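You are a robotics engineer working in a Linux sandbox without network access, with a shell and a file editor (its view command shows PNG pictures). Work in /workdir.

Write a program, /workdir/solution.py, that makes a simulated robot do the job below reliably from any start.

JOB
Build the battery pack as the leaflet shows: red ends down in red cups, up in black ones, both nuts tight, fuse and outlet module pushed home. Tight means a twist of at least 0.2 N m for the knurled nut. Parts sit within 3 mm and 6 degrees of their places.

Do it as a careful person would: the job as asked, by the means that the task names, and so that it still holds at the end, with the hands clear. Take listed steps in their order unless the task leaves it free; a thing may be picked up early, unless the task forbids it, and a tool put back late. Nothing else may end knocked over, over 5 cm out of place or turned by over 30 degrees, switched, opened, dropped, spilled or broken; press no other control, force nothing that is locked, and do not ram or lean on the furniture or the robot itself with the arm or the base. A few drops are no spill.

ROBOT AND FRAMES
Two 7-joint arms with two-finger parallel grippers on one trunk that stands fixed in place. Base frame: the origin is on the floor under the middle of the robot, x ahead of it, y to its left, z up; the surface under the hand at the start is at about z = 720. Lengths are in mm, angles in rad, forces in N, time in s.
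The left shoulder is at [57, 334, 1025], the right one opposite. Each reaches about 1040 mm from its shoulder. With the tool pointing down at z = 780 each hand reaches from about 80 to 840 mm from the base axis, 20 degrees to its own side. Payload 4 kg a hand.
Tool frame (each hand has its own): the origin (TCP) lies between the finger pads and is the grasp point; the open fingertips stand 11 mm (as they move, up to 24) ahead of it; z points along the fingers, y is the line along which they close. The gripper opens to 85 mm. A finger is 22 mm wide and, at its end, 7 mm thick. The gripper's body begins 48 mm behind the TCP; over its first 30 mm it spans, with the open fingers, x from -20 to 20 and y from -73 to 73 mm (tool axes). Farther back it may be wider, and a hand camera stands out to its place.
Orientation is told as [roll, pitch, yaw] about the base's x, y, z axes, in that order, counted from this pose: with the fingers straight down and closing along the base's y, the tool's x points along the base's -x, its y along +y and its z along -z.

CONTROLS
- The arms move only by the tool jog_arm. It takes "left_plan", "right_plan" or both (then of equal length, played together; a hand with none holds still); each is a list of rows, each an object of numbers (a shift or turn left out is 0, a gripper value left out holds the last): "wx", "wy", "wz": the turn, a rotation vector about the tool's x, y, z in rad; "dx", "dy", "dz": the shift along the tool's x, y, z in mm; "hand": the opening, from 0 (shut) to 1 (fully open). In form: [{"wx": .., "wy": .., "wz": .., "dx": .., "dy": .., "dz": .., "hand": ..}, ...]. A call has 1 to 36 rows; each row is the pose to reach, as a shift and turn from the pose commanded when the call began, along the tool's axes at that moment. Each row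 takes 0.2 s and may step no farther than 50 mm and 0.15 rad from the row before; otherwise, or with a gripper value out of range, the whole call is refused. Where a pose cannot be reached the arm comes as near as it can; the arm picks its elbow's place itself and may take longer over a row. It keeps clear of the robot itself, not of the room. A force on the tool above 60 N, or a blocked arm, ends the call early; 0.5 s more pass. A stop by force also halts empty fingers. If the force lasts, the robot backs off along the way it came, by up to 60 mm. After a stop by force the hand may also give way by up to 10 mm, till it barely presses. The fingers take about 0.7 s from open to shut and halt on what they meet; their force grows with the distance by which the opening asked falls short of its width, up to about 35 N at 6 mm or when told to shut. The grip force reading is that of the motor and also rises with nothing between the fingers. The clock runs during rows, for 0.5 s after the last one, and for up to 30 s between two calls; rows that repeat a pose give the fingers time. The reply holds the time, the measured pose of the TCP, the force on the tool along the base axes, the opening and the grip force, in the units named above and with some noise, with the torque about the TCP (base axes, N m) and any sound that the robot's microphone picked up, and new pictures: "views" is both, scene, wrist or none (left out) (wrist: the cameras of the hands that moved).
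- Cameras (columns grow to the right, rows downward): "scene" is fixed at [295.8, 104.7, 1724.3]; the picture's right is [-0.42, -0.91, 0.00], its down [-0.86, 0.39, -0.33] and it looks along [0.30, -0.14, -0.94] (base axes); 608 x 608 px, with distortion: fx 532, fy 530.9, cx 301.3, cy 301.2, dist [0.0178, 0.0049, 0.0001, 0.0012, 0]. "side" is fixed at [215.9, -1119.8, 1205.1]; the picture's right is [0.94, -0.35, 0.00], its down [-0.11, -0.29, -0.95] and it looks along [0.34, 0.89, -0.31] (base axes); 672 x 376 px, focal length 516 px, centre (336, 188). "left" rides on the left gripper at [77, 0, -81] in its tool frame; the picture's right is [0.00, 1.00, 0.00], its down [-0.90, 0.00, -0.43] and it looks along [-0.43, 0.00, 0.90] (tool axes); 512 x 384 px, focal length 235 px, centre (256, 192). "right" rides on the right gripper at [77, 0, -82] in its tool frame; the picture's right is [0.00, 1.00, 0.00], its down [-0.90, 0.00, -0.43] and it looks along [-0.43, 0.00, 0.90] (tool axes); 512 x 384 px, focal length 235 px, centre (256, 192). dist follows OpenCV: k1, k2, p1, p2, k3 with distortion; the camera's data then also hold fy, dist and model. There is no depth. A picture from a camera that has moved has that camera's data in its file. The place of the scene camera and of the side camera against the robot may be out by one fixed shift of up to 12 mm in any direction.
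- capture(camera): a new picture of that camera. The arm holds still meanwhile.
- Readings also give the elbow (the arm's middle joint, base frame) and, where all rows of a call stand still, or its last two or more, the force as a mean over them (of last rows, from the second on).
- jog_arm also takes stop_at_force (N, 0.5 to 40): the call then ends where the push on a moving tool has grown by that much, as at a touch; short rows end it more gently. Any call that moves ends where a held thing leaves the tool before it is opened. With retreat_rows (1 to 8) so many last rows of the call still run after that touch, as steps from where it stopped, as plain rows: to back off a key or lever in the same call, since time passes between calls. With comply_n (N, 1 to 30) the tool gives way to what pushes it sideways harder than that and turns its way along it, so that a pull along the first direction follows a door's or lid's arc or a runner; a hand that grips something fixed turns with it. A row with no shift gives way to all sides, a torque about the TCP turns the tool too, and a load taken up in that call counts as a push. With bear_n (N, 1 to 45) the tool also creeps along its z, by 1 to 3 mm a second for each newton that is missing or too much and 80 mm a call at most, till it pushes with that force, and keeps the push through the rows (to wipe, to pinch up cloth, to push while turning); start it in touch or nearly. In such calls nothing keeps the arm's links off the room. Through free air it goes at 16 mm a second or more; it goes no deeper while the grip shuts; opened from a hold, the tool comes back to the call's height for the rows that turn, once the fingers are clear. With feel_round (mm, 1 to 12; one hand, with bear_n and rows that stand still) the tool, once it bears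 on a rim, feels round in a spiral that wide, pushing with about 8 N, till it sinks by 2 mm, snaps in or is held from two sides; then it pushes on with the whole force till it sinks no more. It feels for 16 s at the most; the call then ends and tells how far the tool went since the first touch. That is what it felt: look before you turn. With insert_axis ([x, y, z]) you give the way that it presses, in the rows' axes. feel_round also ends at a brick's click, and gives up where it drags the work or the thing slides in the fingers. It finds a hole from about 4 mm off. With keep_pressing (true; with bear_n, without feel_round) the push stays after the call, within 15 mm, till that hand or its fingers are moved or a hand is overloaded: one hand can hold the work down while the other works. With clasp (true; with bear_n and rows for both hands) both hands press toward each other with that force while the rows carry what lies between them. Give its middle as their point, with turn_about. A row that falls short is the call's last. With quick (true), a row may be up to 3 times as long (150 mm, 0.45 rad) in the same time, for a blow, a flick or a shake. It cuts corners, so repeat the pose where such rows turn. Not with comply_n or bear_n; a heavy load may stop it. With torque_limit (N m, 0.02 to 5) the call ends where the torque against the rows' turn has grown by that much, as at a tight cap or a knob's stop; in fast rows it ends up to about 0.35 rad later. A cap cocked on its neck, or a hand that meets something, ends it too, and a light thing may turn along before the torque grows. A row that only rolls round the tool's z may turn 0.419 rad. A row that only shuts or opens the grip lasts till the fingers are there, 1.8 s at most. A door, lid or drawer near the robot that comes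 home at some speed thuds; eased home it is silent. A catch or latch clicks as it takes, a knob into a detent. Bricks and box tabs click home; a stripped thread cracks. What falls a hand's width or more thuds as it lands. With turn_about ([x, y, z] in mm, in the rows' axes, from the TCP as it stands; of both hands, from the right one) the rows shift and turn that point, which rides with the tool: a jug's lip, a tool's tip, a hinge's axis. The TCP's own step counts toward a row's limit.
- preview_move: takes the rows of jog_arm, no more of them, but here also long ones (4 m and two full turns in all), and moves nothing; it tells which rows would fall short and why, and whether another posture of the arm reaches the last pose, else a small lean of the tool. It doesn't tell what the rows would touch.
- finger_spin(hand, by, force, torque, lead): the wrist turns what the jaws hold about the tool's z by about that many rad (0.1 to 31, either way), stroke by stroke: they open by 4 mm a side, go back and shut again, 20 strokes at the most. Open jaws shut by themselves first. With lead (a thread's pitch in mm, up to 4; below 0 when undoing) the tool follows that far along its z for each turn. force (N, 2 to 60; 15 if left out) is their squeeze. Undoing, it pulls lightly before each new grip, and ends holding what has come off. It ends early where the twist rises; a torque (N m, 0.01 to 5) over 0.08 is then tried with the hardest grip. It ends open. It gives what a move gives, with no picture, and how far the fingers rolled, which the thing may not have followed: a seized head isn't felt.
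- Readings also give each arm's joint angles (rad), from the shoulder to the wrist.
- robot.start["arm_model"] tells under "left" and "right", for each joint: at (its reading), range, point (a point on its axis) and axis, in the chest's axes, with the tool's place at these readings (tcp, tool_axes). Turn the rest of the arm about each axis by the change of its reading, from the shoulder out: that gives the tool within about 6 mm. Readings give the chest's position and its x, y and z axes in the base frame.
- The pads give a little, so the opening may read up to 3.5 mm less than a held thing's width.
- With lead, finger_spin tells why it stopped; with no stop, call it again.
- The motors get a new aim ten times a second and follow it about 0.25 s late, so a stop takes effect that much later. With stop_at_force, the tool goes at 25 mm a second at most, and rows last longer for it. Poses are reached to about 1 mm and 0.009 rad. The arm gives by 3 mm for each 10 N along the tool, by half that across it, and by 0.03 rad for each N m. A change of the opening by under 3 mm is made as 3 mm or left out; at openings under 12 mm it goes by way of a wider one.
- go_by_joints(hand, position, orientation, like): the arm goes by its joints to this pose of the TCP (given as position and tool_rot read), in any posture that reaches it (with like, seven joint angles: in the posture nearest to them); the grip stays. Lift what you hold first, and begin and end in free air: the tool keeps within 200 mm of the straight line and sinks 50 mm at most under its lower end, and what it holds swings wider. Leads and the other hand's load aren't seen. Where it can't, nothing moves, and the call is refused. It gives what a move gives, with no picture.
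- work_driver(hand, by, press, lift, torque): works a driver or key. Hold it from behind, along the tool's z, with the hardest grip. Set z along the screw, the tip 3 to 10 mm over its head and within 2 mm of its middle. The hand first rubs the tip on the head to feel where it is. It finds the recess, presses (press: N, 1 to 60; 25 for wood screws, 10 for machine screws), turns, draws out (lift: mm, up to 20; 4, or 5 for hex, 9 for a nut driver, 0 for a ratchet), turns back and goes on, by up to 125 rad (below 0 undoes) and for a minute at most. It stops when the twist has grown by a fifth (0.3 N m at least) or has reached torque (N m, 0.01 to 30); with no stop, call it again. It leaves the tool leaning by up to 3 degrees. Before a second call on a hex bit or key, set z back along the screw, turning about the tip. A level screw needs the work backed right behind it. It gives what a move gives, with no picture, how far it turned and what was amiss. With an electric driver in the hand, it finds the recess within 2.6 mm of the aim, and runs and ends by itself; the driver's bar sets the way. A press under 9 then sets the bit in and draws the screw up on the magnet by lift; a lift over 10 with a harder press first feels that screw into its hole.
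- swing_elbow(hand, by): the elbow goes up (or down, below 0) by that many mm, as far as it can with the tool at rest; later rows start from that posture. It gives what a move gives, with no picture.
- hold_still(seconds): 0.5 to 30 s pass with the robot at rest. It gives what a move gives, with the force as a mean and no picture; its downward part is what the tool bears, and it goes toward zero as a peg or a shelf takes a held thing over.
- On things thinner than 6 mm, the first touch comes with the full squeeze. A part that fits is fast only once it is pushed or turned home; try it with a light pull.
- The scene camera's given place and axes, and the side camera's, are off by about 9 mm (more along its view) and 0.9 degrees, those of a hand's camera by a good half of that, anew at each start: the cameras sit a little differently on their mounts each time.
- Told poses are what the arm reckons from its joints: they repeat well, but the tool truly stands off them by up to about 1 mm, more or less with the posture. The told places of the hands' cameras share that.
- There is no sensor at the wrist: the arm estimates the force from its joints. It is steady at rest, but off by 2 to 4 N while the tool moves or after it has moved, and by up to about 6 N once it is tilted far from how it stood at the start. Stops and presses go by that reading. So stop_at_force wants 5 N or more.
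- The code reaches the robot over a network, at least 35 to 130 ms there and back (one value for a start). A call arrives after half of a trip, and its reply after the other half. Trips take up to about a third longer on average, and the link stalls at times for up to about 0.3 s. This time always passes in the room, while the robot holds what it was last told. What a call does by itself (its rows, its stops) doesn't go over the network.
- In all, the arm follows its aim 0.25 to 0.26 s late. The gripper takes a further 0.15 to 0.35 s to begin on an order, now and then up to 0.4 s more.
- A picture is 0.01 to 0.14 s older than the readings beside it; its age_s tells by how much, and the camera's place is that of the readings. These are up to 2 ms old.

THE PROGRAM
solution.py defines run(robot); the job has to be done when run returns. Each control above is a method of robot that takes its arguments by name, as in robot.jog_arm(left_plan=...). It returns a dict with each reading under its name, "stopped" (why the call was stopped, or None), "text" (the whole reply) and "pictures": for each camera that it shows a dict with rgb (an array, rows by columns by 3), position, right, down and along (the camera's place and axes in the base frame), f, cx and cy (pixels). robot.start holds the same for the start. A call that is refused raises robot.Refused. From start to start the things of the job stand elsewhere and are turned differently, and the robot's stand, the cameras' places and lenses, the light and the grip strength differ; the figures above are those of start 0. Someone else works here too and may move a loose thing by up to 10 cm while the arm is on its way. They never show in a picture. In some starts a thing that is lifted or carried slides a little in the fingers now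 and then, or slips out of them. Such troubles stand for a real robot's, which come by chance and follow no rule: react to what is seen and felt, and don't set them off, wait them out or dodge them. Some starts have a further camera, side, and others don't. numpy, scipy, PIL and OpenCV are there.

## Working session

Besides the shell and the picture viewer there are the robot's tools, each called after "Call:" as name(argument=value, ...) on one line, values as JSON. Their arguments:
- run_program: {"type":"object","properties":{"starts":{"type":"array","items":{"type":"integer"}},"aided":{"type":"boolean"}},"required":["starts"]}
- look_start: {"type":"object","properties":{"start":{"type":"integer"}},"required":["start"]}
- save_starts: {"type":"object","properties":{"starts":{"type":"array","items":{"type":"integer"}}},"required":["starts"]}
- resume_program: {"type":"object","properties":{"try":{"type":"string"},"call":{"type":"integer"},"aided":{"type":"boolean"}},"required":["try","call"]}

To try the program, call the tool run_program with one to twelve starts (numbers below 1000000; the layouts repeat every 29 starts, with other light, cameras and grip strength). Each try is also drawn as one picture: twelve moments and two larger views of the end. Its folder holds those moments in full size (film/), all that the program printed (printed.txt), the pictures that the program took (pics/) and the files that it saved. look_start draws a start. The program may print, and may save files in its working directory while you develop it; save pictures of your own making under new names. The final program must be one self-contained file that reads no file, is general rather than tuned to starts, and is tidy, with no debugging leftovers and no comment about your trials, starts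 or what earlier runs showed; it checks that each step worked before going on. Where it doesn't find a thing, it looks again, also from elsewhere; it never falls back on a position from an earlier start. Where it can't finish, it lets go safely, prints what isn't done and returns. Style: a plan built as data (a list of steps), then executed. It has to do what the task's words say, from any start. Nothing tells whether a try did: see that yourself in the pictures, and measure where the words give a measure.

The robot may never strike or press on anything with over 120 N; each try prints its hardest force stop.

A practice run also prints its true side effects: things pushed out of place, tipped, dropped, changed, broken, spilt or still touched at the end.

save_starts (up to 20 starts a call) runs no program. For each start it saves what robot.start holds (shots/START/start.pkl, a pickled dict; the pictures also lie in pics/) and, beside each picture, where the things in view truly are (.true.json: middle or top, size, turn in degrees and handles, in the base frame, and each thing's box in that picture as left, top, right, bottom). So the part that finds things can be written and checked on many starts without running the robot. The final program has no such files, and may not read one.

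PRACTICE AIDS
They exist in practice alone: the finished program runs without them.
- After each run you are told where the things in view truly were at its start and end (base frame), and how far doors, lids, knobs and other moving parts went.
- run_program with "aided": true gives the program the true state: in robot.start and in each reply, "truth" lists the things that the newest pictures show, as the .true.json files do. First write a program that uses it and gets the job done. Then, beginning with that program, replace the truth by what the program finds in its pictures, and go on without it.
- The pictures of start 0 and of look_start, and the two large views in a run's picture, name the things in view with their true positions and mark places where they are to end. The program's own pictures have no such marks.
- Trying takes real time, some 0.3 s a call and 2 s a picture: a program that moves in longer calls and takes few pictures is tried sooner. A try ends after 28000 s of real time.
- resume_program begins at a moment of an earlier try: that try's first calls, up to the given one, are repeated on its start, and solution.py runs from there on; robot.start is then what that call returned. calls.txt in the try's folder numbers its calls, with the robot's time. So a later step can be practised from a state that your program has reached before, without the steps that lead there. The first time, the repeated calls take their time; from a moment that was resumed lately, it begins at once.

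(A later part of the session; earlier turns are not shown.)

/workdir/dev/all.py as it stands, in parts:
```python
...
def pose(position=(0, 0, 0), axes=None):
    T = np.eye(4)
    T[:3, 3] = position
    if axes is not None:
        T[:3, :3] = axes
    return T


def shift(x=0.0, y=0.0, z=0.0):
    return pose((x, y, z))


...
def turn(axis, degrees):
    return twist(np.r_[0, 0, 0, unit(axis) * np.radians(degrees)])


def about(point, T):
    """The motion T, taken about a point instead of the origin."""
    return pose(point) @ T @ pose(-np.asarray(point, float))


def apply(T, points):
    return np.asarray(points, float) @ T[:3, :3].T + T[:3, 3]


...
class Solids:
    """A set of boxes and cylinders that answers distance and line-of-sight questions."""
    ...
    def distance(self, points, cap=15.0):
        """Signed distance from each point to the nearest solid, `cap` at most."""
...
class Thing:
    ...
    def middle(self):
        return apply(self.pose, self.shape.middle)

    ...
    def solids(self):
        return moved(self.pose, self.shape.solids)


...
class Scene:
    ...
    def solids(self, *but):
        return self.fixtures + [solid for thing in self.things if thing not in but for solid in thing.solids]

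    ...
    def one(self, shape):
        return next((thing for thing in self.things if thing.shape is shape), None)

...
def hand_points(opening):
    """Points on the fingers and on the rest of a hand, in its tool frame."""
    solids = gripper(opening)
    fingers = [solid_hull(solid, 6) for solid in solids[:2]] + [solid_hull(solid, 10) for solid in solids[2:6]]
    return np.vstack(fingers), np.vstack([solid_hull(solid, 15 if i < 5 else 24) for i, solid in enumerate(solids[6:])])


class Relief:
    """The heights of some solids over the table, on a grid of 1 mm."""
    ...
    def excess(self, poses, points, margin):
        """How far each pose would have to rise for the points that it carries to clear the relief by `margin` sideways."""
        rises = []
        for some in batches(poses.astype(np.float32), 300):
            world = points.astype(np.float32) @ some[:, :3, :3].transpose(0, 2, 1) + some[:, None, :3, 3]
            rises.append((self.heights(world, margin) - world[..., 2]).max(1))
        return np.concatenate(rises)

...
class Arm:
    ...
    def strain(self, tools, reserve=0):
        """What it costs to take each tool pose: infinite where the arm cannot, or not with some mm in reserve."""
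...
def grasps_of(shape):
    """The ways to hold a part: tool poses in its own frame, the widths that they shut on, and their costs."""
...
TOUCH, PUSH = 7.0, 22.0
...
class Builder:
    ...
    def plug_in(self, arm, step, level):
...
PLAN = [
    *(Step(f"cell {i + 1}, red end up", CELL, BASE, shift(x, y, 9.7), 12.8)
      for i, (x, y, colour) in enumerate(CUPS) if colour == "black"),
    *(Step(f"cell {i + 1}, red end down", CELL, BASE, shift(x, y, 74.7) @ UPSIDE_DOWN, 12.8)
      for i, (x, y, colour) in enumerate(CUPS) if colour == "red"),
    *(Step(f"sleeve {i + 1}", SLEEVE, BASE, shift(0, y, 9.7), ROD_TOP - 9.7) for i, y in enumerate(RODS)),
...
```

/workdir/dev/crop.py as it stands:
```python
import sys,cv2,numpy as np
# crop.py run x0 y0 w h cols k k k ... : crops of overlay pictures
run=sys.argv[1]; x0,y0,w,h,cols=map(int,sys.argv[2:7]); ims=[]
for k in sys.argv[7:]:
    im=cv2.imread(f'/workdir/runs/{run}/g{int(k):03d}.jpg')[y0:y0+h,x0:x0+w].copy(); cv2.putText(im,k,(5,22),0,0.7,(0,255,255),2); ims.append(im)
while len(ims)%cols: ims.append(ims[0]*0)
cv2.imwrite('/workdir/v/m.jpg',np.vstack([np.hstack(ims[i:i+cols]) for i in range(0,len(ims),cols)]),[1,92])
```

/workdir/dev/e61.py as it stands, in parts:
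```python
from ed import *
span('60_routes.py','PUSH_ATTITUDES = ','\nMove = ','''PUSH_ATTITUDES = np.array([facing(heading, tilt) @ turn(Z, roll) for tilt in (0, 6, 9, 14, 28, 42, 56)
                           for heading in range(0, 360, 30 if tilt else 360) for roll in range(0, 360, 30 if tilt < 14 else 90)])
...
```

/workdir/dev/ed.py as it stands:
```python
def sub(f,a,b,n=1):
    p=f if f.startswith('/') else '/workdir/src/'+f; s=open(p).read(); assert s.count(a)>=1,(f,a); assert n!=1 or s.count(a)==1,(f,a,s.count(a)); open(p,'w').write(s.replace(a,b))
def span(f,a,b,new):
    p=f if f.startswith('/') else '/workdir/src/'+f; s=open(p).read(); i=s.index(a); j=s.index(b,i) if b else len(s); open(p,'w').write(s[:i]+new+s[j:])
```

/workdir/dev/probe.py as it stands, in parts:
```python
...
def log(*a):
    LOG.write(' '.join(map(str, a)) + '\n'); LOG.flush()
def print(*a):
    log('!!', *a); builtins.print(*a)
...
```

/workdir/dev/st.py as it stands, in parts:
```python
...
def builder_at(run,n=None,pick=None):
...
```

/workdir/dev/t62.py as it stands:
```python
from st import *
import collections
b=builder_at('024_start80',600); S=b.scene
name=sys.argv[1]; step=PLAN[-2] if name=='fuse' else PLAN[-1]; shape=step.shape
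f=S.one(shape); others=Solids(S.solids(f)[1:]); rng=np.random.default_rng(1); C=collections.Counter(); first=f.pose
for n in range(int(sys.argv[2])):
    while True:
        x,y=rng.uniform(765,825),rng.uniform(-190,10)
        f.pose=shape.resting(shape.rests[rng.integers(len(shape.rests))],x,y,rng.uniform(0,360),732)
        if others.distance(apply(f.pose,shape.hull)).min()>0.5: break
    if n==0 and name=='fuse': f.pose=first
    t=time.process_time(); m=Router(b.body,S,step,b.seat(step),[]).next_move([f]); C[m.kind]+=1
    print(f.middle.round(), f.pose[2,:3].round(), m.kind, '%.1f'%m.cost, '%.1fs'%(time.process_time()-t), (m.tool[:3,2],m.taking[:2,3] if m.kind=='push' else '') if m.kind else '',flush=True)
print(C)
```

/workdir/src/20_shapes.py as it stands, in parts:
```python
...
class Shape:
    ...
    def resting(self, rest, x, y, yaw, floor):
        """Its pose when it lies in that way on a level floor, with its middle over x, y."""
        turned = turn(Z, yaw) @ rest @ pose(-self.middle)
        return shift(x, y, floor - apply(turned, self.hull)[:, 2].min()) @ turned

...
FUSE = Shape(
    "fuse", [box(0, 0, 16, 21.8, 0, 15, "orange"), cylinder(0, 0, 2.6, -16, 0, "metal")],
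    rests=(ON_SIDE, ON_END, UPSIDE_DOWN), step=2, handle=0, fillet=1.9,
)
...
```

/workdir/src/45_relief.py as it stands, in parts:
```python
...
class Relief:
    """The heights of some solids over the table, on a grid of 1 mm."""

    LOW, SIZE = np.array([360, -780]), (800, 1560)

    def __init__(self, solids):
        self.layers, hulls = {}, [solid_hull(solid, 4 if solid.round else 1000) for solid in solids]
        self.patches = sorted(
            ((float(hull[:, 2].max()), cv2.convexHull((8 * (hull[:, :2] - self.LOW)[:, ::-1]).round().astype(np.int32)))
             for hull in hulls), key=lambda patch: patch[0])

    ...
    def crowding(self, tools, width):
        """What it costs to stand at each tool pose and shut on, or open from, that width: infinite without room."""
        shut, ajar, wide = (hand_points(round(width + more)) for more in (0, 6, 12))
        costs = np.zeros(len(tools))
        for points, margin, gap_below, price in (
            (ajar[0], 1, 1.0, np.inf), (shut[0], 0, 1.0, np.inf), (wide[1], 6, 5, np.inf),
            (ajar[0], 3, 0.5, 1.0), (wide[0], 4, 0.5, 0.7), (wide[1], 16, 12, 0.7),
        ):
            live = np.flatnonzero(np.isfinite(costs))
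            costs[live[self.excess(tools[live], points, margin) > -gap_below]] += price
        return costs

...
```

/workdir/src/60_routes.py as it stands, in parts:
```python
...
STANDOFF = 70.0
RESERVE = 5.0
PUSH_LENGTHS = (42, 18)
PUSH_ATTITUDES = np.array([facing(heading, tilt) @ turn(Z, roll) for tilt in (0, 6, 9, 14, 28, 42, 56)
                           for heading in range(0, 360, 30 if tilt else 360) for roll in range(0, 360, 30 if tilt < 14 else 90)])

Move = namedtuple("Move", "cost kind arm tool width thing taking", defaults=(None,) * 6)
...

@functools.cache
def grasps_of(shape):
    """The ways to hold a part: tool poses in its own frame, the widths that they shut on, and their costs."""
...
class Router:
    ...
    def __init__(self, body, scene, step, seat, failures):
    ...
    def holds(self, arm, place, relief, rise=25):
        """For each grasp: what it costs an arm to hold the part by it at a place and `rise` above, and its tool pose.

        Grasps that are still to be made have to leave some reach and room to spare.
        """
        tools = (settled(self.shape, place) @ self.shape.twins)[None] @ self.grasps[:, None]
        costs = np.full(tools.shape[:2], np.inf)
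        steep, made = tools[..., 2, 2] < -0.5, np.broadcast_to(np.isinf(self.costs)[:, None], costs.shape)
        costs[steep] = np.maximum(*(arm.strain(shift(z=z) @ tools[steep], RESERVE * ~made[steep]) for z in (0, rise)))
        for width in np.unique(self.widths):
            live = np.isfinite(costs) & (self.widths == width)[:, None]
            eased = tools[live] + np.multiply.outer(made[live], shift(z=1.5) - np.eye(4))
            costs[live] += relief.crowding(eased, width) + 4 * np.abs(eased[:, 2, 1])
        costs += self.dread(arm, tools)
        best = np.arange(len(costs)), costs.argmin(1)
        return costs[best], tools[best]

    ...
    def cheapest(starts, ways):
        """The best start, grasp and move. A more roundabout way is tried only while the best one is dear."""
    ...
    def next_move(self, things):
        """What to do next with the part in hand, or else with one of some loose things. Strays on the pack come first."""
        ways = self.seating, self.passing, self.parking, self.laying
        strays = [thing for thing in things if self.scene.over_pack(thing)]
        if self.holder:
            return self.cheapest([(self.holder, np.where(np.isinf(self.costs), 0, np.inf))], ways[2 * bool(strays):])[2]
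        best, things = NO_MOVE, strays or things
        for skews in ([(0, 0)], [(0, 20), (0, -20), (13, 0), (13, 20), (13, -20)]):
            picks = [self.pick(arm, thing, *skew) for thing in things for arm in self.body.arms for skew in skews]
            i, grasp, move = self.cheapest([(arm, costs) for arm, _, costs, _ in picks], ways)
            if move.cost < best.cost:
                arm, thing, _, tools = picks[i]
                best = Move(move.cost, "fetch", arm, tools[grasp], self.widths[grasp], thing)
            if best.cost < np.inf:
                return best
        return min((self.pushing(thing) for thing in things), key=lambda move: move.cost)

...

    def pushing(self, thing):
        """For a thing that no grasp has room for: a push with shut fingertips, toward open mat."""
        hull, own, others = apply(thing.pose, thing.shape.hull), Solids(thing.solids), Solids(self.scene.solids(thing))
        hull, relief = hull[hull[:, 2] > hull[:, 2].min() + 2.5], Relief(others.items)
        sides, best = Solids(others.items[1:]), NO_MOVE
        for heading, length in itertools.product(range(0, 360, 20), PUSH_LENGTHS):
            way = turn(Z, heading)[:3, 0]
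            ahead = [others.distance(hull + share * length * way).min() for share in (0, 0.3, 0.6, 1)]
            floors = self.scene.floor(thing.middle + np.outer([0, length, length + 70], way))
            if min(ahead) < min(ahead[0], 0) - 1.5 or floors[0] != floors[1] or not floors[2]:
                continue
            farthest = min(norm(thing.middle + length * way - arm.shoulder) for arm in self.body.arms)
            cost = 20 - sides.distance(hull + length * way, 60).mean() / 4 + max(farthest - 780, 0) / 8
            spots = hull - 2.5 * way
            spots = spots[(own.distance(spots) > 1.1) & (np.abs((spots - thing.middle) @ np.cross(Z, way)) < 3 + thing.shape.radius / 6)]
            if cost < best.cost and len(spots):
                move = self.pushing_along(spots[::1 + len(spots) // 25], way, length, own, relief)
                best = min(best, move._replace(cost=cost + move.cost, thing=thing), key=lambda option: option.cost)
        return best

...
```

```bash
cd /workdir; awk '/STEP nut 1/,/STEP fuse/' runs/024_start80/log.txt | grep -v "jog_arm\|swing_elbow" | grep -v "fingers rolled': 1.117, 'strokes': 2}" | cut -c1-150 | awk '/finger_spin/{n++; if(n%4) next; print n, $0; next} {print}'; echo; grep -c "finger_spin" runs/024_*/log.txt; sed -n '/#629/,/#700/p' runs/025_start80/log.txt | cut -c1-170 | (head -12; tail -32); python dev/crop.py 025_start80 312 200 400 400 2 13 14 15 16
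```

```text
STEP nut 1 t509 call 379
 MOVE fetch right cost 3.1 [ 536.6 -355.9  759.8] z [ 0.1   0.   -0.99] y [ 0. -1.  0.] 26.0 0.3s
   v111 follow nut merit 0.70 moved [ 0.4  -0.28  0.  ] 1.05 err [-0.01 -0.01 -0.01]
 MOVE deliver right cost 2.3 [718.4 -14.8 855.8] z [ 0.09  0.05 -0.99] y [ 0.5  -0.86 -0.  ] None 0.0s
   v112 load nut merit 0.88 off [-0.09  0.16 -0.02 -0.09] 
   v112 follow base merit 0.56 moved [ 0.31 -0.24  0.  ] 0.02 err [ 0.23  0.   -1.01]
   v113 load nut merit 0.77 off [-0.08  0.2  -0.04 -0.07] 
   v113 follow base merit 0.56 moved [0.09 0.02 0.  ] 0.01 err [ 0.2   0.   -0.83]
   miss 0.56 [-0.1   0.49 12.06  0.04 -0.22  0.33]
   v114 load nut merit 0.80 off [-0.07  0.16 -0.03 -0.02] 
   v114 follow base merit 0.57 moved [0.09 0.02 0.  ] 0.06 err [ 0.25 -0.02 -1.04]
   miss 0.25 [-0.11 -0.38 12.27  0.45  0.1  -0.19]
   sink h 0.9 drift [0.2 1. ]
   v115 follow base merit 0.53 moved [-0.25  0.14  0.  ] 0.02 err [ 0.21  0.02 -0.95]
   v115 bears nut True share 1.00 [0.84 0.96] [721. -13. 835.]
   v116 follow base merit 0.48 moved [-0.01  0.14  0.  ] 0.09 err [ 0.11  0.05 -0.77]
   v117 follow base merit 0.52 moved [-0.03 -0.03  0.  ] 0.01 err [ 0.11  0.03 -0.85]
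   GAUGE 5.50 base [720.55 -91.72 732.     0.     0.     0.04]
      >  {'fingers rolled': 0.995, 'strokes': 1} 
      >  {'fingers rolled': 0.995, 'strokes': 1} 
      >  {'fingers rolled': 0.995, 'strokes': 1} 
4    #410 t570.0 finger_spin {'hand': 'right', 'by': 1.0, 'force': 15, 'torque': 0.33, 'lead': 1.0} R [719.8 -13.8 852.7]  F[ 1.  -0.1  0.8] o38.5 q7 -0
      >  {'fingers rolled': 0.995, 'strokes': 1} 
      >  {'fingers rolled': 0.995, 'strokes': 1} 
      >  {'fingers rolled': 0.995, 'strokes': 1} 
      >  {'fingers rolled': 0.995, 'strokes': 1} 
8    #418 t604.6 finger_spin {'hand': 'right', 'by': 1.0, 'force': 15, 'torque': 0.33, 'lead': 1.0} R [718.9 -13.9 851.8]  F[0.9 0.7 0.3] o38.5 q7 -0.1 
      >  {'fingers rolled': 0.995, 'strokes': 1} 
      >  {'fingers rolled': 0.995, 'strokes': 1} 
      >  {'fingers rolled': 0.995, 'strokes': 1} 
      >  {'fingers rolled': 0.995, 'strokes': 1} 
12    #426 t640.1 finger_spin {'hand': 'right', 'by': 1.0, 'force': 15, 'torque': 0.33, 'lead': 1.0} R [718.8 -14.  851. ]  F[-1.7 -0.6  0.1] o39.6 q7 -0
      >  {'fingers rolled': 0.995, 'strokes': 1} 
      >  {'fingers rolled': 0.995, 'strokes': 1} 
      >  {'fingers rolled': 0.995, 'strokes': 1} 
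      >  {'fingers rolled': 0.995, 'strokes': 1} 
16    #434 t677.1 finger_spin {'hand': 'right', 'by': 1.0, 'force': 15, 'torque': 0.33, 'lead': 1.0} R [719.7 -14.1 850.4]  F[1.  0.8 1.9] o38.5 q7 -0.2 
      >  {'fingers rolled': 0.995, 'strokes': 1} 
      >  {'fingers rolled': 0.995, 'strokes': 1} 
      >  {'fingers rolled': 0.995, 'strokes': 1} 
      >  {'fingers rolled': 0.995, 'strokes': 1} 
20    #442 t712.7 finger_spin {'hand': 'right', 'by': 1.0, 'force': 15, 'torque': 0.33, 'lead': 1.0} R [719.6 -13.8 849.8]  F[ 0.7  0.2 -1. ] o38.5 q7 -0
      >  {'fingers rolled': 0.995, 'strokes': 1} 
      >  {'fingers rolled': 0.995, 'strokes': 1} 
      >  {'fingers rolled': 0.995, 'strokes': 1} 
      >  {'fingers rolled': 0.995, 'strokes': 1} 
24    #450 t747.9 finger_spin {'hand': 'right', 'by': 1.0, 'force': 15, 'torque': 0.33, 'lead': 1.0} R [720.1 -13.8 849.7]  F[-0.3 -1.5 -1.8] o38.5 q7 -0
      >  {'fingers rolled': 0.995, 'strokes': 1} 
      >  {'fingers rolled': 0.995, 'strokes': 1} 
      >  {'fingers rolled': 0.995, 'strokes': 1} 
      >  {'fingers rolled': 0.995, 'strokes': 1} 
28    #458 t783.4 finger_spin {'hand': 'right', 'by': 1.0, 'force': 15, 'torque': 0.33, 'lead': 1.0} R [720.2 -13.7 849.1]  F[-1.2 -0.3 -0.9] o38.5 q7 -0
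      >  {'fingers rolled': 0.995, 'strokes': 1} 
      >  {'fingers rolled': 0.995, 'strokes': 1} 
      >  {'fingers rolled': 0.995, 'strokes': 1} 
      >  {'fingers rolled': 0.995, 'strokes': 1} 
32    #466 t818.4 finger_spin {'hand': 'right', 'by': 1.0, 'force': 15, 'torque': 0.33, 'lead': 1.0} R [720.4 -13.9 848. ]  F[-1.3 -0.9  0.3] o38.5 q7 -0
      >  {'fingers rolled': 0.995, 'strokes': 1} 
      >  {'fingers rolled': 0.995, 'strokes': 1} 
      >  {'fingers rolled': 0.995, 'strokes': 1} 
      >  {'fingers rolled': 0.995, 'strokes': 1} 
36    #474 t854.1 finger_spin {'hand': 'right', 'by': 1.0, 'force': 15, 'torque': 0.33, 'lead': 1.0} R [721.  -14.4 847.5]  F[ 1.3  1.9 -0.8] o39.6 q7 -0
      >  {'fingers rolled': 0.995, 'strokes': 1} 
      >  {'fingers rolled': 0.995, 'strokes': 1} 
      > the twist at the wrist rose to the torque asked for {'fingers rolled': 0.192, 'strokes': 2} 
   v118 follow base merit 0.59 moved [0.21 0.23 0.  ] 0.29 err [ 0.07  0.03 -0.68]
   GAUGE -0.50 base [720.76 -91.49 732.     0.     0.    -0.25]
   v119 follow base merit 0.61 moved [-0.08  0.19  0.  ] 0.01 err [ 0.09  0.05 -0.63]
   v119 bears nut True share 1.00 [0.82 0.98] [721. -13. 829.]
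STEP nut 2 t880 call 482
 MOVE fetch right cost 0.0 [ 549.9 -121.   756.9] z [ 0.  0. -1.] y [ 0.49 -0.87  0.  ] 26.0 0.2s
   v120 follow nut merit 0.70 moved [ 0.46 -0.06  0.  ] 0.16 err [-0.01 -0.01  0.1 ]
 MOVE deliver right cost 0.0 [ 721.  -169.1  852.5] z [ 0.  0. -1.] y [ 0.25 -0.97 -0.  ] None 0.0s
   v121 load nut merit 0.87 off [ 0.05 -0.07  0.02 -0.08] 
   v121 follow base merit 0.58 moved [-0.08  0.24  0.  ] 0.05 err [-0.    0.   -1.02]
   v122 load nut merit 0.80 off [ 0.07 -0.11  0.02 -0.1 ] 
   v122 follow base merit 0.56 moved [0.03 0.15 0.  ] 0.09 err [-0.   -0.   -1.35]
   miss 0.37 [-0.08  0.26 11.73  0.02  0.29  0.3 ]
      > touch
   sink h 0.6 drift [ 0.3 -0.6]
   v123 follow base merit 0.54 moved [-0.03 -0.21  0.  ] 0.04 err [ 0.02 -0.01 -1.11]
   v123 bears nut True share 1.00 [0.74 0.91] [ 720. -169.  835.]
   v124 follow base merit 0.58 moved [-0.03  0.02  0.  ] 0.00 err [ 0.01 -0.   -0.84]
   v125 follow base merit 0.56 moved [0.05 0.07 0.  ] 0.05 err [-0.    0.01 -0.95]
   GAUGE 5.75 base [720.62 -91.04 732.     0.     0.    -0.39]
      >  {'fingers rolled': 15.533, 'strokes': 6} 
40    #506 t1035.4 finger_spin {'hand': 'right', 'by': 31, 'force': 15, 'torque': 0.33, 'lead': 1.0} R [ 719.5 -170.   847.7]  F[-0.1  0.4 -0.5] o38.5 q7
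      >  {'fingers rolled': 15.533, 'strokes': 6} 
      > the twist at the wrist rose to the torque asked for {'fingers rolled': 6.964, 'strokes': 5} 
   v126 follow base merit 0.52 moved [-0.27 -0.26  0.  ] 0.11 err [-0.   -0.01 -0.87]
   GAUGE -0.50 base [720.35 -91.3  732.     0.     0.    -0.28]
   v127 follow base merit 0.56 moved [-0.14 -0.24  0.  ] 0.09 err [-0.01  0.   -1.38]
   v127 bears nut True share 1.00 [0.72 0.77] [ 720. -170.  829.]
STEP fuse t1086 call 512

runs/024_start108/log.txt:41
runs/024_start117/log.txt:41
runs/024_start118/log.txt:6
runs/024_start80/log.txt:41
runs/024_start81/log.txt:39
runs/024_start82/log.txt:6
runs/024_start83/log.txt:40
runs/024_start84/log.txt:18
runs/024_start85/log.txt:6
runs/024_start86/log.txt:6
   #629 t1246.7 jog_arm {'quick': True} L [452.3 468.5 979.1] r8 e[ 1.4 -1.2 -0.5]/0.21 F[-1.3 -2.3  0. ] o85.0 q7 0.9 E[ 208  317 1418] R [719.9 -14.8 871.5] r8 e[ 0.9 -
   v13 follow base merit 0.49 moved [ 1.12 -0.43  0.  ] 0.15 err [ 0.1   0.03 -0.73]
   #631 t1249.1 jog_arm  R [720.  -13.  860.2] r3 e[-0.1  1.   0.1]/0.27 F[-0.3  2.7 -0.2] o38.5
   v14 follow base merit 0.52 moved [-0.07  0.1   0.  ] 0.06 err [ 0.09  0.03 -0.79]
   GAUGE -0.25 base [720.48 -91.73 732.     0.     0.    -0.37]
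   #633 t1250.7 jog_arm {'stop_at_force': 10} R [720.  -14.1 846.8] r4 e[-0.1 -0.1 -0.5]/0.19 F[-0.1 -0.4  0.1] o38.5
   #634 t1252.4 jog_arm  R [720.6 -14.1 847.6] r5 e[ 0.4 -0.   0.3]/0.37 F[ 2.1 -1.1  0.1] o38.5
   #635 t1268.0 finger_spin {'hand': 'right', 'by': 1.12, 'force': 15, 'torque': 0.33, 'lead': 1.0} R [719.9 -14.3 847.2]  F[ 1.3  0.3 -0.6] o38.9 q7 -0.2 E[ 425 -166 115
      >  {'fingers rolled': 1.117, 'strokes': 2} 
   #636 t1270.2 jog_arm  R [720.1 -14.5 847.6] r8 e[-0.1 -0.4  0.3]/0.27 F[ 0.2  1.6 -0.5] o38.9
   #637 t1278.3 finger_spin {'hand': 'right', 'by': 1.12, 'force': 15, 'torque': 0.33, 'lead': 1.0} R [720.5 -14.  846.9]  F[ 2.2  0.4 -0.6] o38.9 q7 -0.2 E[ 429 -164 114
      >  {'fingers rolled': 1.117, 'strokes': 2} 
  >  {'fingers rolled': 1.117, 'strokes': 2} 
   #682 t1538.4 jog_arm  R [721.  -14.1 848.5] r9 e[ 0.8 -0.   1.2]/0.47 F[ 0.8 -0.6  0.7] o38.5
   #683 t1546.8 finger_spin {'hand': 'right', 'by': 1.12, 'force': 15, 'torque': 0.33, 'lead': 1.0} R [723.9 -13.8 847.7]  F[-0.1 -1.  -1. ] o38.5 q7 -0.2 E[ 429 -165 114
      >  {'fingers rolled': 1.117, 'strokes': 2} 
   #684 t1549.3 jog_arm  R [720.1 -14.5 846.8] r9 e[-0.1 -0.4 -0.5]/0.22 F[ 1.3  0.9 -0.2] o38.5
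   #685 t1558.1 finger_spin {'hand': 'right', 'by': 1.12, 'force': 15, 'torque': 0.33, 'lead': 1.0} R [723.1 -13.7 848.1]  F[ 0.6  0.5 -0.2] o38.5 q7 -0.2 E[ 430 -162 113
      >  {'fingers rolled': 1.117, 'strokes': 2} 
   #686 t1560.3 jog_arm  R [720.3 -14.1 848.3] r8 e[ 0.1 -0.   1. ]/0.40 F[-0.4 -1.7  1.6] o38.5
   #687 t1569.4 finger_spin {'hand': 'right', 'by': 1.12, 'force': 15, 'torque': 0.33, 'lead': 1.0} R [723.1 -13.9 849.1]  F[ 1.1 -0.6 -0.7] o38.5 q7 -0.2 E[ 430 -164 113
      >  {'fingers rolled': 1.117, 'strokes': 2} 
   #688 t1571.8 jog_arm  R [720.1 -14.1 847.1] r9 e[-0.1 -0.  -0.2]/0.13 F[-1.1  0.4  0.9] o38.5
   #689 t1587.9 finger_spin {'hand': 'right', 'by': 1.12, 'force': 15, 'torque': 0.33, 'lead': 1.0} R [723.  -13.9 849. ]  F[-2.1  1.1 -1. ] o38.9 q7 0.2 E[ 429 -166 1143
      >  {'fingers rolled': 1.117, 'strokes': 2} 
   #690 t1589.5 jog_arm  R [720.3 -14.4 847.9] r5 e[ 0.1 -0.3  0.6]/0.30 F[-1.5 -1.  -1.1] o38.9
   #691 t1605.6 finger_spin {'hand': 'right', 'by': 1.12, 'force': 15, 'torque': 0.33, 'lead': 1.0} R [721.  -14.8 848.6]  F[ 0.3 -0.1  0.6] o38.9 q7 0.2 E[ 430 -164 1138
      >  {'fingers rolled': 1.117, 'strokes': 2} 
   #692 t1607.3 jog_arm  R [720.7 -13.4 847.5] r5 e[0.5 0.7 0.2]/0.34 F[-0.2  0.2 -0.4] o38.9
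   #693 t1623.7 finger_spin {'hand': 'right', 'by': 1.12, 'force': 15, 'torque': 0.33, 'lead': 1.0} R [720.8 -13.  848.3]  F[-0.2 -1.1  0. ] o38.9 q7 -0.3 E[ 425 -164 115
      >  {'fingers rolled': 1.117, 'strokes': 3} 
   #694 t1626.0 jog_arm  R [719.9 -14.1 847.6] r9 e[-0.3 -0.   0.3]/0.47 F[-0.6 -1.   0.9] o38.9
   #695 t1642.1 finger_spin {'hand': 'right', 'by': 1.12, 'force': 15, 'torque': 0.33, 'lead': 1.0} R [719.9 -13.8 848.2]  F[ 1.4 -1.   1.8] o38.9 q7 0.2 E[ 428 -165 1145
      >  {'fingers rolled': 1.117, 'strokes': 2} 
   #696 t1643.9 jog_arm  R [719.9 -14.4 847.9] r5 e[-0.3 -0.3  0.6]/0.14 F[-0.2 -0.9  1.1] o38.9
   #697 t1657.7 finger_spin {'hand': 'right', 'by': 1.12, 'force': 15, 'torque': 0.33, 'lead': 1.0} R [719.2 -14.2 847.5]  F[0.  0.9 1. ] o38.5 q7 0.3 E[ 427 -167 1151]
      > the twist at the wrist rose to the torque asked for {'fingers rolled': 0.524, 'strokes': 2} 
   #698 t1658.6 jog_arm  R [718.8 -14.3 860.9] r2 e[-0.4 -0.1 -0.6]/0.34 F[-2.8  0.4 -1.4] o38.5
   v15 follow base merit 0.48 moved [-0.36  1.39  0.  ] 0.79 err [ 0.1   0.04 -1.03]
   GAUGE -0.75 base [720.12 -90.34 732.     0.     0.    -1.16]
   #700 t1659.7 jog_arm  R [718.8 -14.2 888.8] r1 e[-0.3  0.  -0.5]/0.20 F[-0.1  0.8  1.8] o38.5
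```

View /workdir/v/m.jpg

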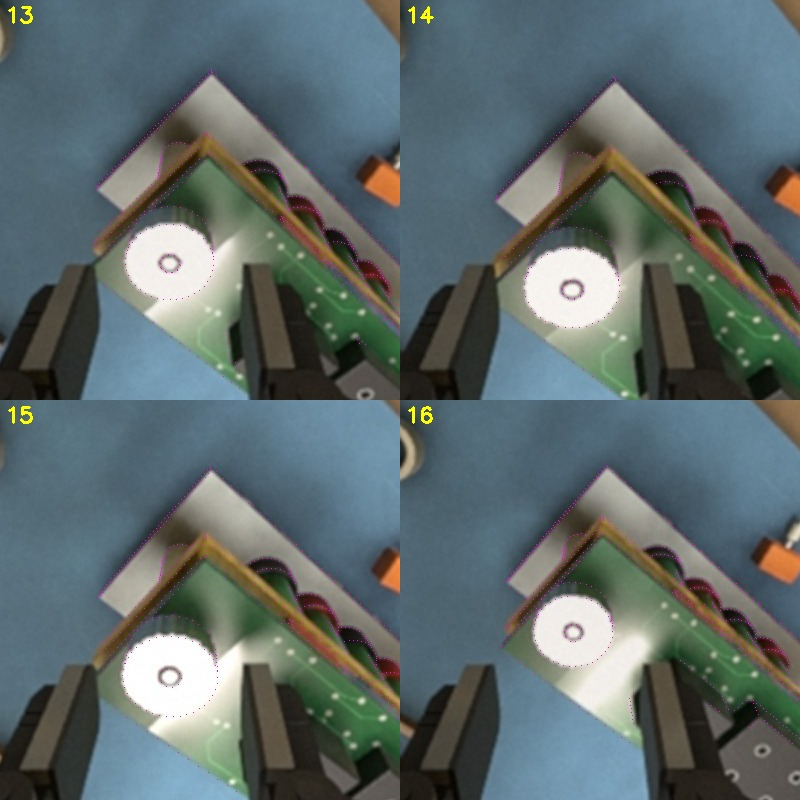

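```bash
cd /workdir/dev; cat > t63.py <<'EOF'
from st import *
import collections
b=builder_at('024_start80',600); S=b.scene
step=PLAN[-2]; shape=step.shape
f=S.one(shape); others=Solids(S.solids(f)[1:]); rng=np.random.default_rng(1); first=f.pose
G,W,C=grasps_of(shape); rel=Relief(S.solids(f))
for n in range(24):
    while True:
        x,y=rng.uniform(765,825),rng.uniform(-190,10)
        f.pose=shape.resting(shape.rests[rng.integers(len(shape.rests))],x,y,rng.uniform(0,360),732)
        if others.distance(apply(f.pose,shape.hull)).min()>0.5: break
    if n==0: f.pose=first
    if n%2!=int(sys.argv[1]): continue
    out=[]
    for skews in ([(0,0)],[(0,0),(0,20),(0,-20),(13,0),(13,20),(13,-20),(7,0),(7,20),(7,-20)]):
      best=[99,99]
      for arm in b.body.arms:
        for tip,yaw in skews:
            skew = about(f.middle, turn(np.cross(f.middle - arm.shoulder, Z), tip) @ turn(Z, yaw))
            T=((skew@f.pose@shape.twins)[None]@G[:,None]); w=np.repeat(W,T.shape[1]); T=T.reshape(-1,4,4)
            ok=(T[:,2,2]<-.5)&np.isfinite(arm.strain(T,0))&np.isfinite(arm.strain(shift(z=25)@T,0))
            for width in np.unique(w):
                t=T[ok&(w==width)]
                if not len(t): continue
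                t=t[rel.excess(t,hand_points(round(width+6))[0],1)<-1]
                if len(t): best=np.minimum(best,[rel.excess(t,hand_points(round(width+12))[1],m).min() for m in (6,1)])
      out.append(np.round(best))
    print(f.middle.round(),f.pose[2,:3].round(),out,flush=True)
EOF
export OMP_NUM_THREADS=1; (timeout 100 python t63.py 0 > o1.txt & timeout 100 python t63.py 1 > o2.txt; wait); cat o1.txt o2.txt
```

```text
[791. -94. 740.] [-1.  0.  0.] [array([12.,  4.]), array([-1., -3.])]
[790. -80. 740.] [-1.  0.  0.] [array([10.,  6.]), array([4., 3.])]
[783. -99. 748.] [-0.  0. -1.] [array([50., 46.]), array([12., -1.])]
[782. -93. 740.] [-1.  0.  0.] [array([12.,  6.]), array([-2., -8.])]
[775.   4. 743.] [0. 1. 0.] [array([28., 10.]), array([-8., -8.])]
[ 820. -182.  748.] [-0.  0. -1.] [array([-34., -44.]), array([-41., -44.])]
[796. -39. 748.] [-0.  0. -1.] [array([47., 44.]), array([12.,  5.])]
[ 813. -152.  748.] [-0.  0. -1.] [array([-11., -13.]), array([-20., -34.])]
[ 781. -189.  748.] [-0.  0. -1.] [array([ -8., -10.]), array([-32., -33.])]
[803. -29. 740.] [-1.  0.  0.] [array([14., 14.]), array([  0., -10.])]
[ 800. -185.  748.] [-0.  0. -1.] [array([ -5., -27.]), array([-34., -41.])]
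[780. -36. 748.] [-0.  0. -1.] [array([43., 38.]), array([9., 5.])]
[ 784. -105.  740.] [-1.  0.  0.] [array([48., 40.]), array([ 8., -1.])]
[ 797. -124.  740.] [-1.  0.  0.] [array([-1., -1.]), array([-2., -2.])]
[ 777. -138.  740.] [-1.  0.  0.] [array([-2., -2.]), array([-2., -3.])]
[808. -82. 748.] [-0.  0. -1.] [array([ 5., -5.]), array([ -7., -12.])]
[802. -35. 743.] [0. 1. 0.] [array([40., 21.]), array([11., -5.])]
[ 801. -138.  743.] [0. 1. 0.] [array([-4., -4.]), array([ -6., -16.])]
[814. -53. 748.] [-0.  0. -1.] [array([4., 2.]), array([-8., -9.])]
[816. -18. 748.] [-0.  0. -1.] [array([15.,  0.]), array([-29., -29.])]
[808. -23. 748.] [-0.  0. -1.] [array([15., 15.]), array([-19., -29.])]
[774. -94. 743.] [0. 1. 0.] [array([99, 99]), array([37., 16.])]
[820. -25. 743.] [0. 1. 0.] [array([7., 7.]), array([-10., -10.])]
[ 815. -177.  748.] [-0.  0. -1.] [array([-14., -15.]), array([-36., -40.])]
```

```bash
cd /workdir/dev; cat > e62.py <<'EOF'
from ed import *
sub('45_relief.py','''    """The heights of some solids over the table, on a grid of 1 mm."""''','''    """The heights of some solids over the table, on a grid of 1 mm, and the room and reach that a grasp has to spare."""''')
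sub('45_relief.py','''    def __init__(self, solids):
        self.layers, hulls = {}, [''','''    def __init__(self, solids, spare=RESERVE):
        self.spare, self.layers = spare, {}
        hulls = [''')
sub('45_relief.py','(wide[1], 6, 5, np.inf)','(wide[1], 1 + self.spare, self.spare, np.inf)')
sub('45_relief.py','''@functools.cache
def hand_points''','''RESERVE = 5.0


@functools.cache
def hand_points''')
sub('60_routes.py','''RESERVE = 5.0
''','''SKEWS = [(tip, yaw) for tip in (0, 7, 13) for yaw in (0, 20, -20)]
''')
sub('60_routes.py','RESERVE * ~made[steep]','relief.spare * ~made[steep]')
span('60_routes.py','        for skews in ([(0, 0)]','    def pushing(self','''        for spare, skews in ((RESERVE, SKEWS[:1]), (RESERVE, SKEWS[1:]), (0, SKEWS)):
            picks = [self.pick(arm, thing, spare, *skew) for thing in things for arm in self.body.arms for skew in skews]
            i, grasp, move = self.cheapest([(arm, costs) for arm, _, costs, _ in picks], ways)
            if move.cost < np.inf:
                arm, thing, _, tools = picks[i]
                best = Move(move.cost, "fetch", arm, tools[grasp], self.widths[grasp], thing)
                if spare:
                    return best
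        return min(best, *map(self.pushing, things), key=lambda move: move.cost)

    def pick(self, arm, thing, spare, tip, yaw):
        """The costs and tool poses of picking a thing up; with a tip or a yaw, the fingers are to turn it so far."""
        skew = about(thing.middle, turn(np.cross(thing.middle - arm.shoulder, Z), tip) @ turn(Z, yaw))
        costs, tools = self.holds(arm, skew @ thing.pose, Relief(self.scene.solids(thing), spare))
        return arm, thing, self.costs + costs + tip / 10 + abs(yaw) / 20, tools

''')
sub('60_routes.py','cost = 20 - sides','cost = 30 - sides')
sub('60_routes.py','"""For a thing that no grasp has room for:','"""For a thing that leaves a grasp too little room:')
EOF
python e62.py; export OMP_NUM_THREADS=1; (timeout 170 python t62.py fuse 14 > o1.txt & timeout 170 python t62.py outlet 8 > o2.txt; wait); cat o1.txt o2.txt
```

```text
Traceback (most recent call last):
  File "/workdir/dev/t62.py", line 12, in <module>
    t=time.process_time(); m=Router(b.body,S,step,b.seat(step),[]).next_move([f]); C[m.kind]+=1
                             ~~~~~~^^^^^^^^^^^^^^^^^^^^^^^^^^^^^^^
  File "/workdir/dev/all.py", line 1766, in __init__
    costs, tools = self.holds(arm, seat, self.relief, step.entry + 5)
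                   ~~~~~~~~~~^^^^^^^^^^^^^^^^^^^^^^^^^^^^^^^^^^^^^^^^
  File "/workdir/dev/all.py", line 1788, in holds
    costs[live] += relief.crowding(eased, width) + 4 * np.abs(eased[:, 2, 1])
                   ~~~~~~~~~~~~~~~^^^^^^^^^^^^^^
  File "/workdir/dev/all.py", line 1339, in crowding
    costs[live[self.excess(tools[live], points, margin) > -gap_below]] += price
               ~~~~~~~~~~~^^^^^^^^^^^^^^^^^^^^^^^^^^^^^
  File "/workdir/dev/all.py", line 1327, in excess
    rises.append((self.heights(world, margin) - world[..., 2]).max(1))
                  ~~~~~~~~~~~~^^^^^^^^^^^^^^^
  File "/workdir/dev/all.py", line 1318, in heights
    cv2.polylines(layer, [outline], True, top, 2 * margin, shift=3)
    ~~~~~~~~~~~~~^^^^^^^^^^^^^^^^^^^^^^^^^^^^^^^^^^^^^^^^^^^^^^^^^^
cv2.error: OpenCV(4.12.0) :-1: error: (-5:Bad argument) in function 'polylines'
> Overload resolution failed:
>  - Argument 'thickness' is required to be an integer
>  - Argument 'thickness' is required to be an integer

Traceback (most recent call last):
  File "/workdir/dev/t62.py", line 12, in <module>
    t=time.process_time(); m=Router(b.body,S,step,b.seat(step),[]).next_move([f]); C[m.kind]+=1
                             ~~~~~~^^^^^^^^^^^^^^^^^^^^^^^^^^^^^^^
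  File "/workdir/dev/all.py", line 1766, in __init__
    costs, tools = self.holds(arm, seat, self.relief, step.entry + 5)
                   ~~~~~~~~~~^^^^^^^^^^^^^^^^^^^^^^^^^^^^^^^^^^^^^^^^
  File "/workdir/dev/all.py", line 1788, in holds
    costs[live] += relief.crowding(eased, width) + 4 * np.abs(eased[:, 2, 1])
                   ~~~~~~~~~~~~~~~^^^^^^^^^^^^^^
  File "/workdir/dev/all.py", line 1339, in crowding
    costs[live[self.excess(tools[live], points, margin) > -gap_below]] += price
               ~~~~~~~~~~~^^^^^^^^^^^^^^^^^^^^^^^^^^^^^
  File "/workdir/dev/all.py", line 1327, in excess
    rises.append((self.heights(world, margin) - world[..., 2]).max(1))
                  ~~~~~~~~~~~~^^^^^^^^^^^^^^^
  File "/workdir/dev/all.py", line 1318, in heights
    cv2.polylines(layer, [outline], True, top, 2 * margin, shift=3)
    ~~~~~~~~~~~~~^^^^^^^^^^^^^^^^^^^^^^^^^^^^^^^^^^^^^^^^^^^^^^^^^^
cv2.error: OpenCV(4.12.0) :-1: error: (-5:Bad argument) in function 'polylines'
> Overload resolution failed:
>  - Argument 'thickness' is required to be an integer
>  - Argument 'thickness' is required to be an integer
```

```bash
cd /workdir/dev; sed -i 's/^RESERVE = 5.0/RESERVE = 5/' ../src/45_relief.py; export OMP_NUM_THREADS=1; (timeout 150 python t62.py fuse 14 > o1.txt & timeout 150 python t62.py outlet 8 > o2.txt; wait); cat o1.txt o2.txt
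```

```text
[791. -94. 740.] [-1.  0.  0.] fetch 14.4 5.1s (array([ 0.11,  0.08, -0.99]), '')
[ 784. -105.  740.] [-1.  0.  0.] fetch 14.4 12.1s (array([ 0.14,  0.02, -0.99]), '')
[790. -80. 740.] [-1.  0.  0.] push 34.2 3.5s (array([ 0.14,  0.08, -0.99]), array([ 3.13, 17.73]))
[ 797. -124.  740.] [-1.  0.  0.] fetch 13.0 11.2s (array([ 0.14,  0.03, -0.99]), '')
[783. -99. 748.] [-0.  0. -1.] fetch 13.2 3.2s (array([ 0.11,  0.1 , -0.99]), '')
[ 777. -138.  740.] [-1.  0.  0.] fetch 12.0 12.3s (array([ 0.07,  0.  , -1.  ]), '')
[782. -93. 740.] [-1.  0.  0.] fetch 13.0 11.8s (array([ 0.15,  0.03, -0.99]), '')
[808. -82. 748.] [-0.  0. -1.] fetch 10.1 3.6s (array([ 0.2 ,  0.03, -0.98]), '')
[775.   4. 743.] [0. 1. 0.] fetch 16.8 9.8s (array([ 0.14, -0.22, -0.97]), '')
[802. -35. 743.] [0. 1. 0.] fetch 13.1 11.8s (array([ 0.26,  0.1 , -0.96]), '')
[ 820. -182.  748.] [-0.  0. -1.] fetch 9.2 0.5s (array([ 0.2 , -0.05, -0.98]), '')
[ 801. -138.  743.] [0. 1. 0.] fetch 14.4 9.3s (array([ 0.12,  0.09, -0.99]), '')
[796. -39. 748.] [-0.  0. -1.] push 30.1 3.6s (array([ 0.21,  0.12, -0.97]), array([  7.29, -41.36]))
[814. -53. 748.] [-0.  0. -1.] fetch 11.2 3.7s (array([ 0.28, -0.  , -0.96]), '')
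Counter({'fetch': 12, 'push': 2})
[796.   0. 747.] [0. 0. 1.] fetch 5.8 3.3s (array([ 0.1 , -0.74, -0.66]), '')
[ 797. -124.  747.] [0. 0. 1.] fetch 3.3 0.4s (array([ 0.14,  0.03, -0.99]), '')
[802. -35. 747.] [-1.  0.  0.] fetch 10.7 13.6s (array([ 0.19,  0.07, -0.98]), '')
[ 820. -182.  747.] [-1.  0.  0.] fetch 8.4 11.1s (array([ 0.2 , -0.05, -0.98]), '')
[ 801. -138.  747.] [-0.  0. -1.] fetch 9.0 0.3s (array([ 0.14,  0.01, -0.99]), '')
[796. -39. 750.] [0. 1. 0.] fetch 12.4 5.1s (array([ 0.24,  0.  , -0.97]), '')
[814. -53. 750.] [0. 1. 0.] fetch 11.8 3.0s (array([ 0.28,  0.08, -0.96]), '')
[ 813. -152.  750.] [0. 1. 0.] fetch 11.5 3.4s (array([ 0.2 , -0.04, -0.98]), '')
Counter({'fetch': 8})
```

```bash
cd /workdir/dev; export OMP_NUM_THREADS=1; (timeout 110 python mock.py 1 > o1.txt 2>&1 & 
cat > t64.py <<'EOF'
from st import *
b=builder_at('024_start80',600); arm=b.body.arms[0]; arm.load=b.scene.one(FUSE); step=PLAN[-2]
def trial(hs,snap_at=None,drift=0):
    it=iter(hs); log=[]
    def sink(a,l,f=TOUCH):
        h=next(it); log.append((f,h))
        if snap_at==len(log): b.body.heard+='snap'
        return h
    def play(*a,**k): log.append('FR'); arm.told=shift(drift)@arm.told
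    b.sink=sink; b.body.play=play
    try: b.plug_in(arm,step,0); r='ok'
    except Trouble as e: r=str(e)
    print(log,r)
trial([7,0.1],2); trial([16,6,0.1],3); trial([16,15.8,6,0.1],4); trial([17.8,17.5,-1.6,-2.9],None,8); trial([17.8,17.5,-1.6,-2.9],None,2); trial([10.5,9.6,5.8,0],4); trial([16,16,14])
EOF
timeout 100 python t64.py; wait); tail -25 o1.txt | cut -c1-160; cd ..; python dev/build.py -; cp -r src dev/bak/src_0040
```

```text
[(7.0, 7), (22.0, 0.1)] ok
[(7.0, 16), (7.0, 6), (22.0, 0.1)] ok
[(7.0, 16), (7.0, 15.8), 'FR', (7.0, 6), (22.0, 0.1)] ok
[(7.0, 17.8), (7.0, 17.5), 'FR'] the fuse went off sideways
[(7.0, 17.8), (7.0, 17.5), 'FR', (7.0, -1.6), (22.0, -2.9)] the fuse does not go in
[(7.0, 10.5), (22.0, 9.6), 'FR', (7.0, 5.8), (22.0, 0)] ok
[(7.0, 16), (7.0, 16), 'FR', (7.0, 14)] the fuse does not go in
Traceback (most recent call last):
  File "/workdir/dev/mock.py", line 41, in <module>
    for s in eval(sys.argv[1]): mock(s,cached(s),'v' in sys.argv,[a for a in sys.argv[2:] if a!='v'])
             ~~~~^^^^^^^^^^^^^
TypeError: 'int' object is not iterable
```

```bash
cd /workdir/dev; export OMP_NUM_THREADS=1; (timeout 100 python mock.py 1, > o1.txt 2>&1 & timeout 100 python mock.py 17, > o2.txt 2>&1; wait); tail -8 o1.txt o2.txt | cut -c1-260
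```

```text
tail: option used in invalid context -- 8
```

```bash
cd /workdir/dev; tail -n 8 o1.txt | cut -c1-300; tail -n 8 o2.txt | cut -c1-300; tail -n 3 ../solution.py | cut -c1-100
```

```text
1 base y -91 moves 45 time 59 cell 1: Rf12(0.8) Rs12 | cell 2: Rf6(1.3) Rs6 | cell 5: Lf22(1.7) Ls22 | cell 6: Lf16(1.5) Ls16 | cell 3: Lf4(3.0) L> Rs8 | cell 4: Lf(3.9) L> Rs | cell 7: Lf(2.5) L> Rs4 | cell 8: Lf22(4.9) L> Rs | sleeve: Lf12(1.6) Ls12 | sleeve: Rf60(2.8) Rs60 | holder: Rf8(0.8) Rs8 
17 base y -91 moves 44 time 39 cell 1: Rf12(0.8) Rs12 | cell 2: Rf16(1.0) Rs16 | cell 5: Rf8(1.5) Rs8 | cell 6: Lf16(1.5) Ls16 | cell 3: Lf(2.7) L> Rs8 | cell 4: Lf(3.9) L> Rs | cell 7: Lf16(3.3) L> Rs2 | cell 8: Lf10(4.1) L> Rs | sleeve: Lf12(1.6) Ls12 | sleeve: Lf(3.3) L> Rs | holder: Rf8(0.8) Rs8
def _(old, self, arm, nut):
    h = old(self, arm, nut); log('   GAUGE %.2f' % h, 'base', tw(self.scene.pack[0].pose)); return h
PRINTS = {(532.6, 107.5, 990.2, 527.5, -339.0, 1003.9): 3, (504.7, 371.6, 1080.0, 525.3, -137.4, 987
```

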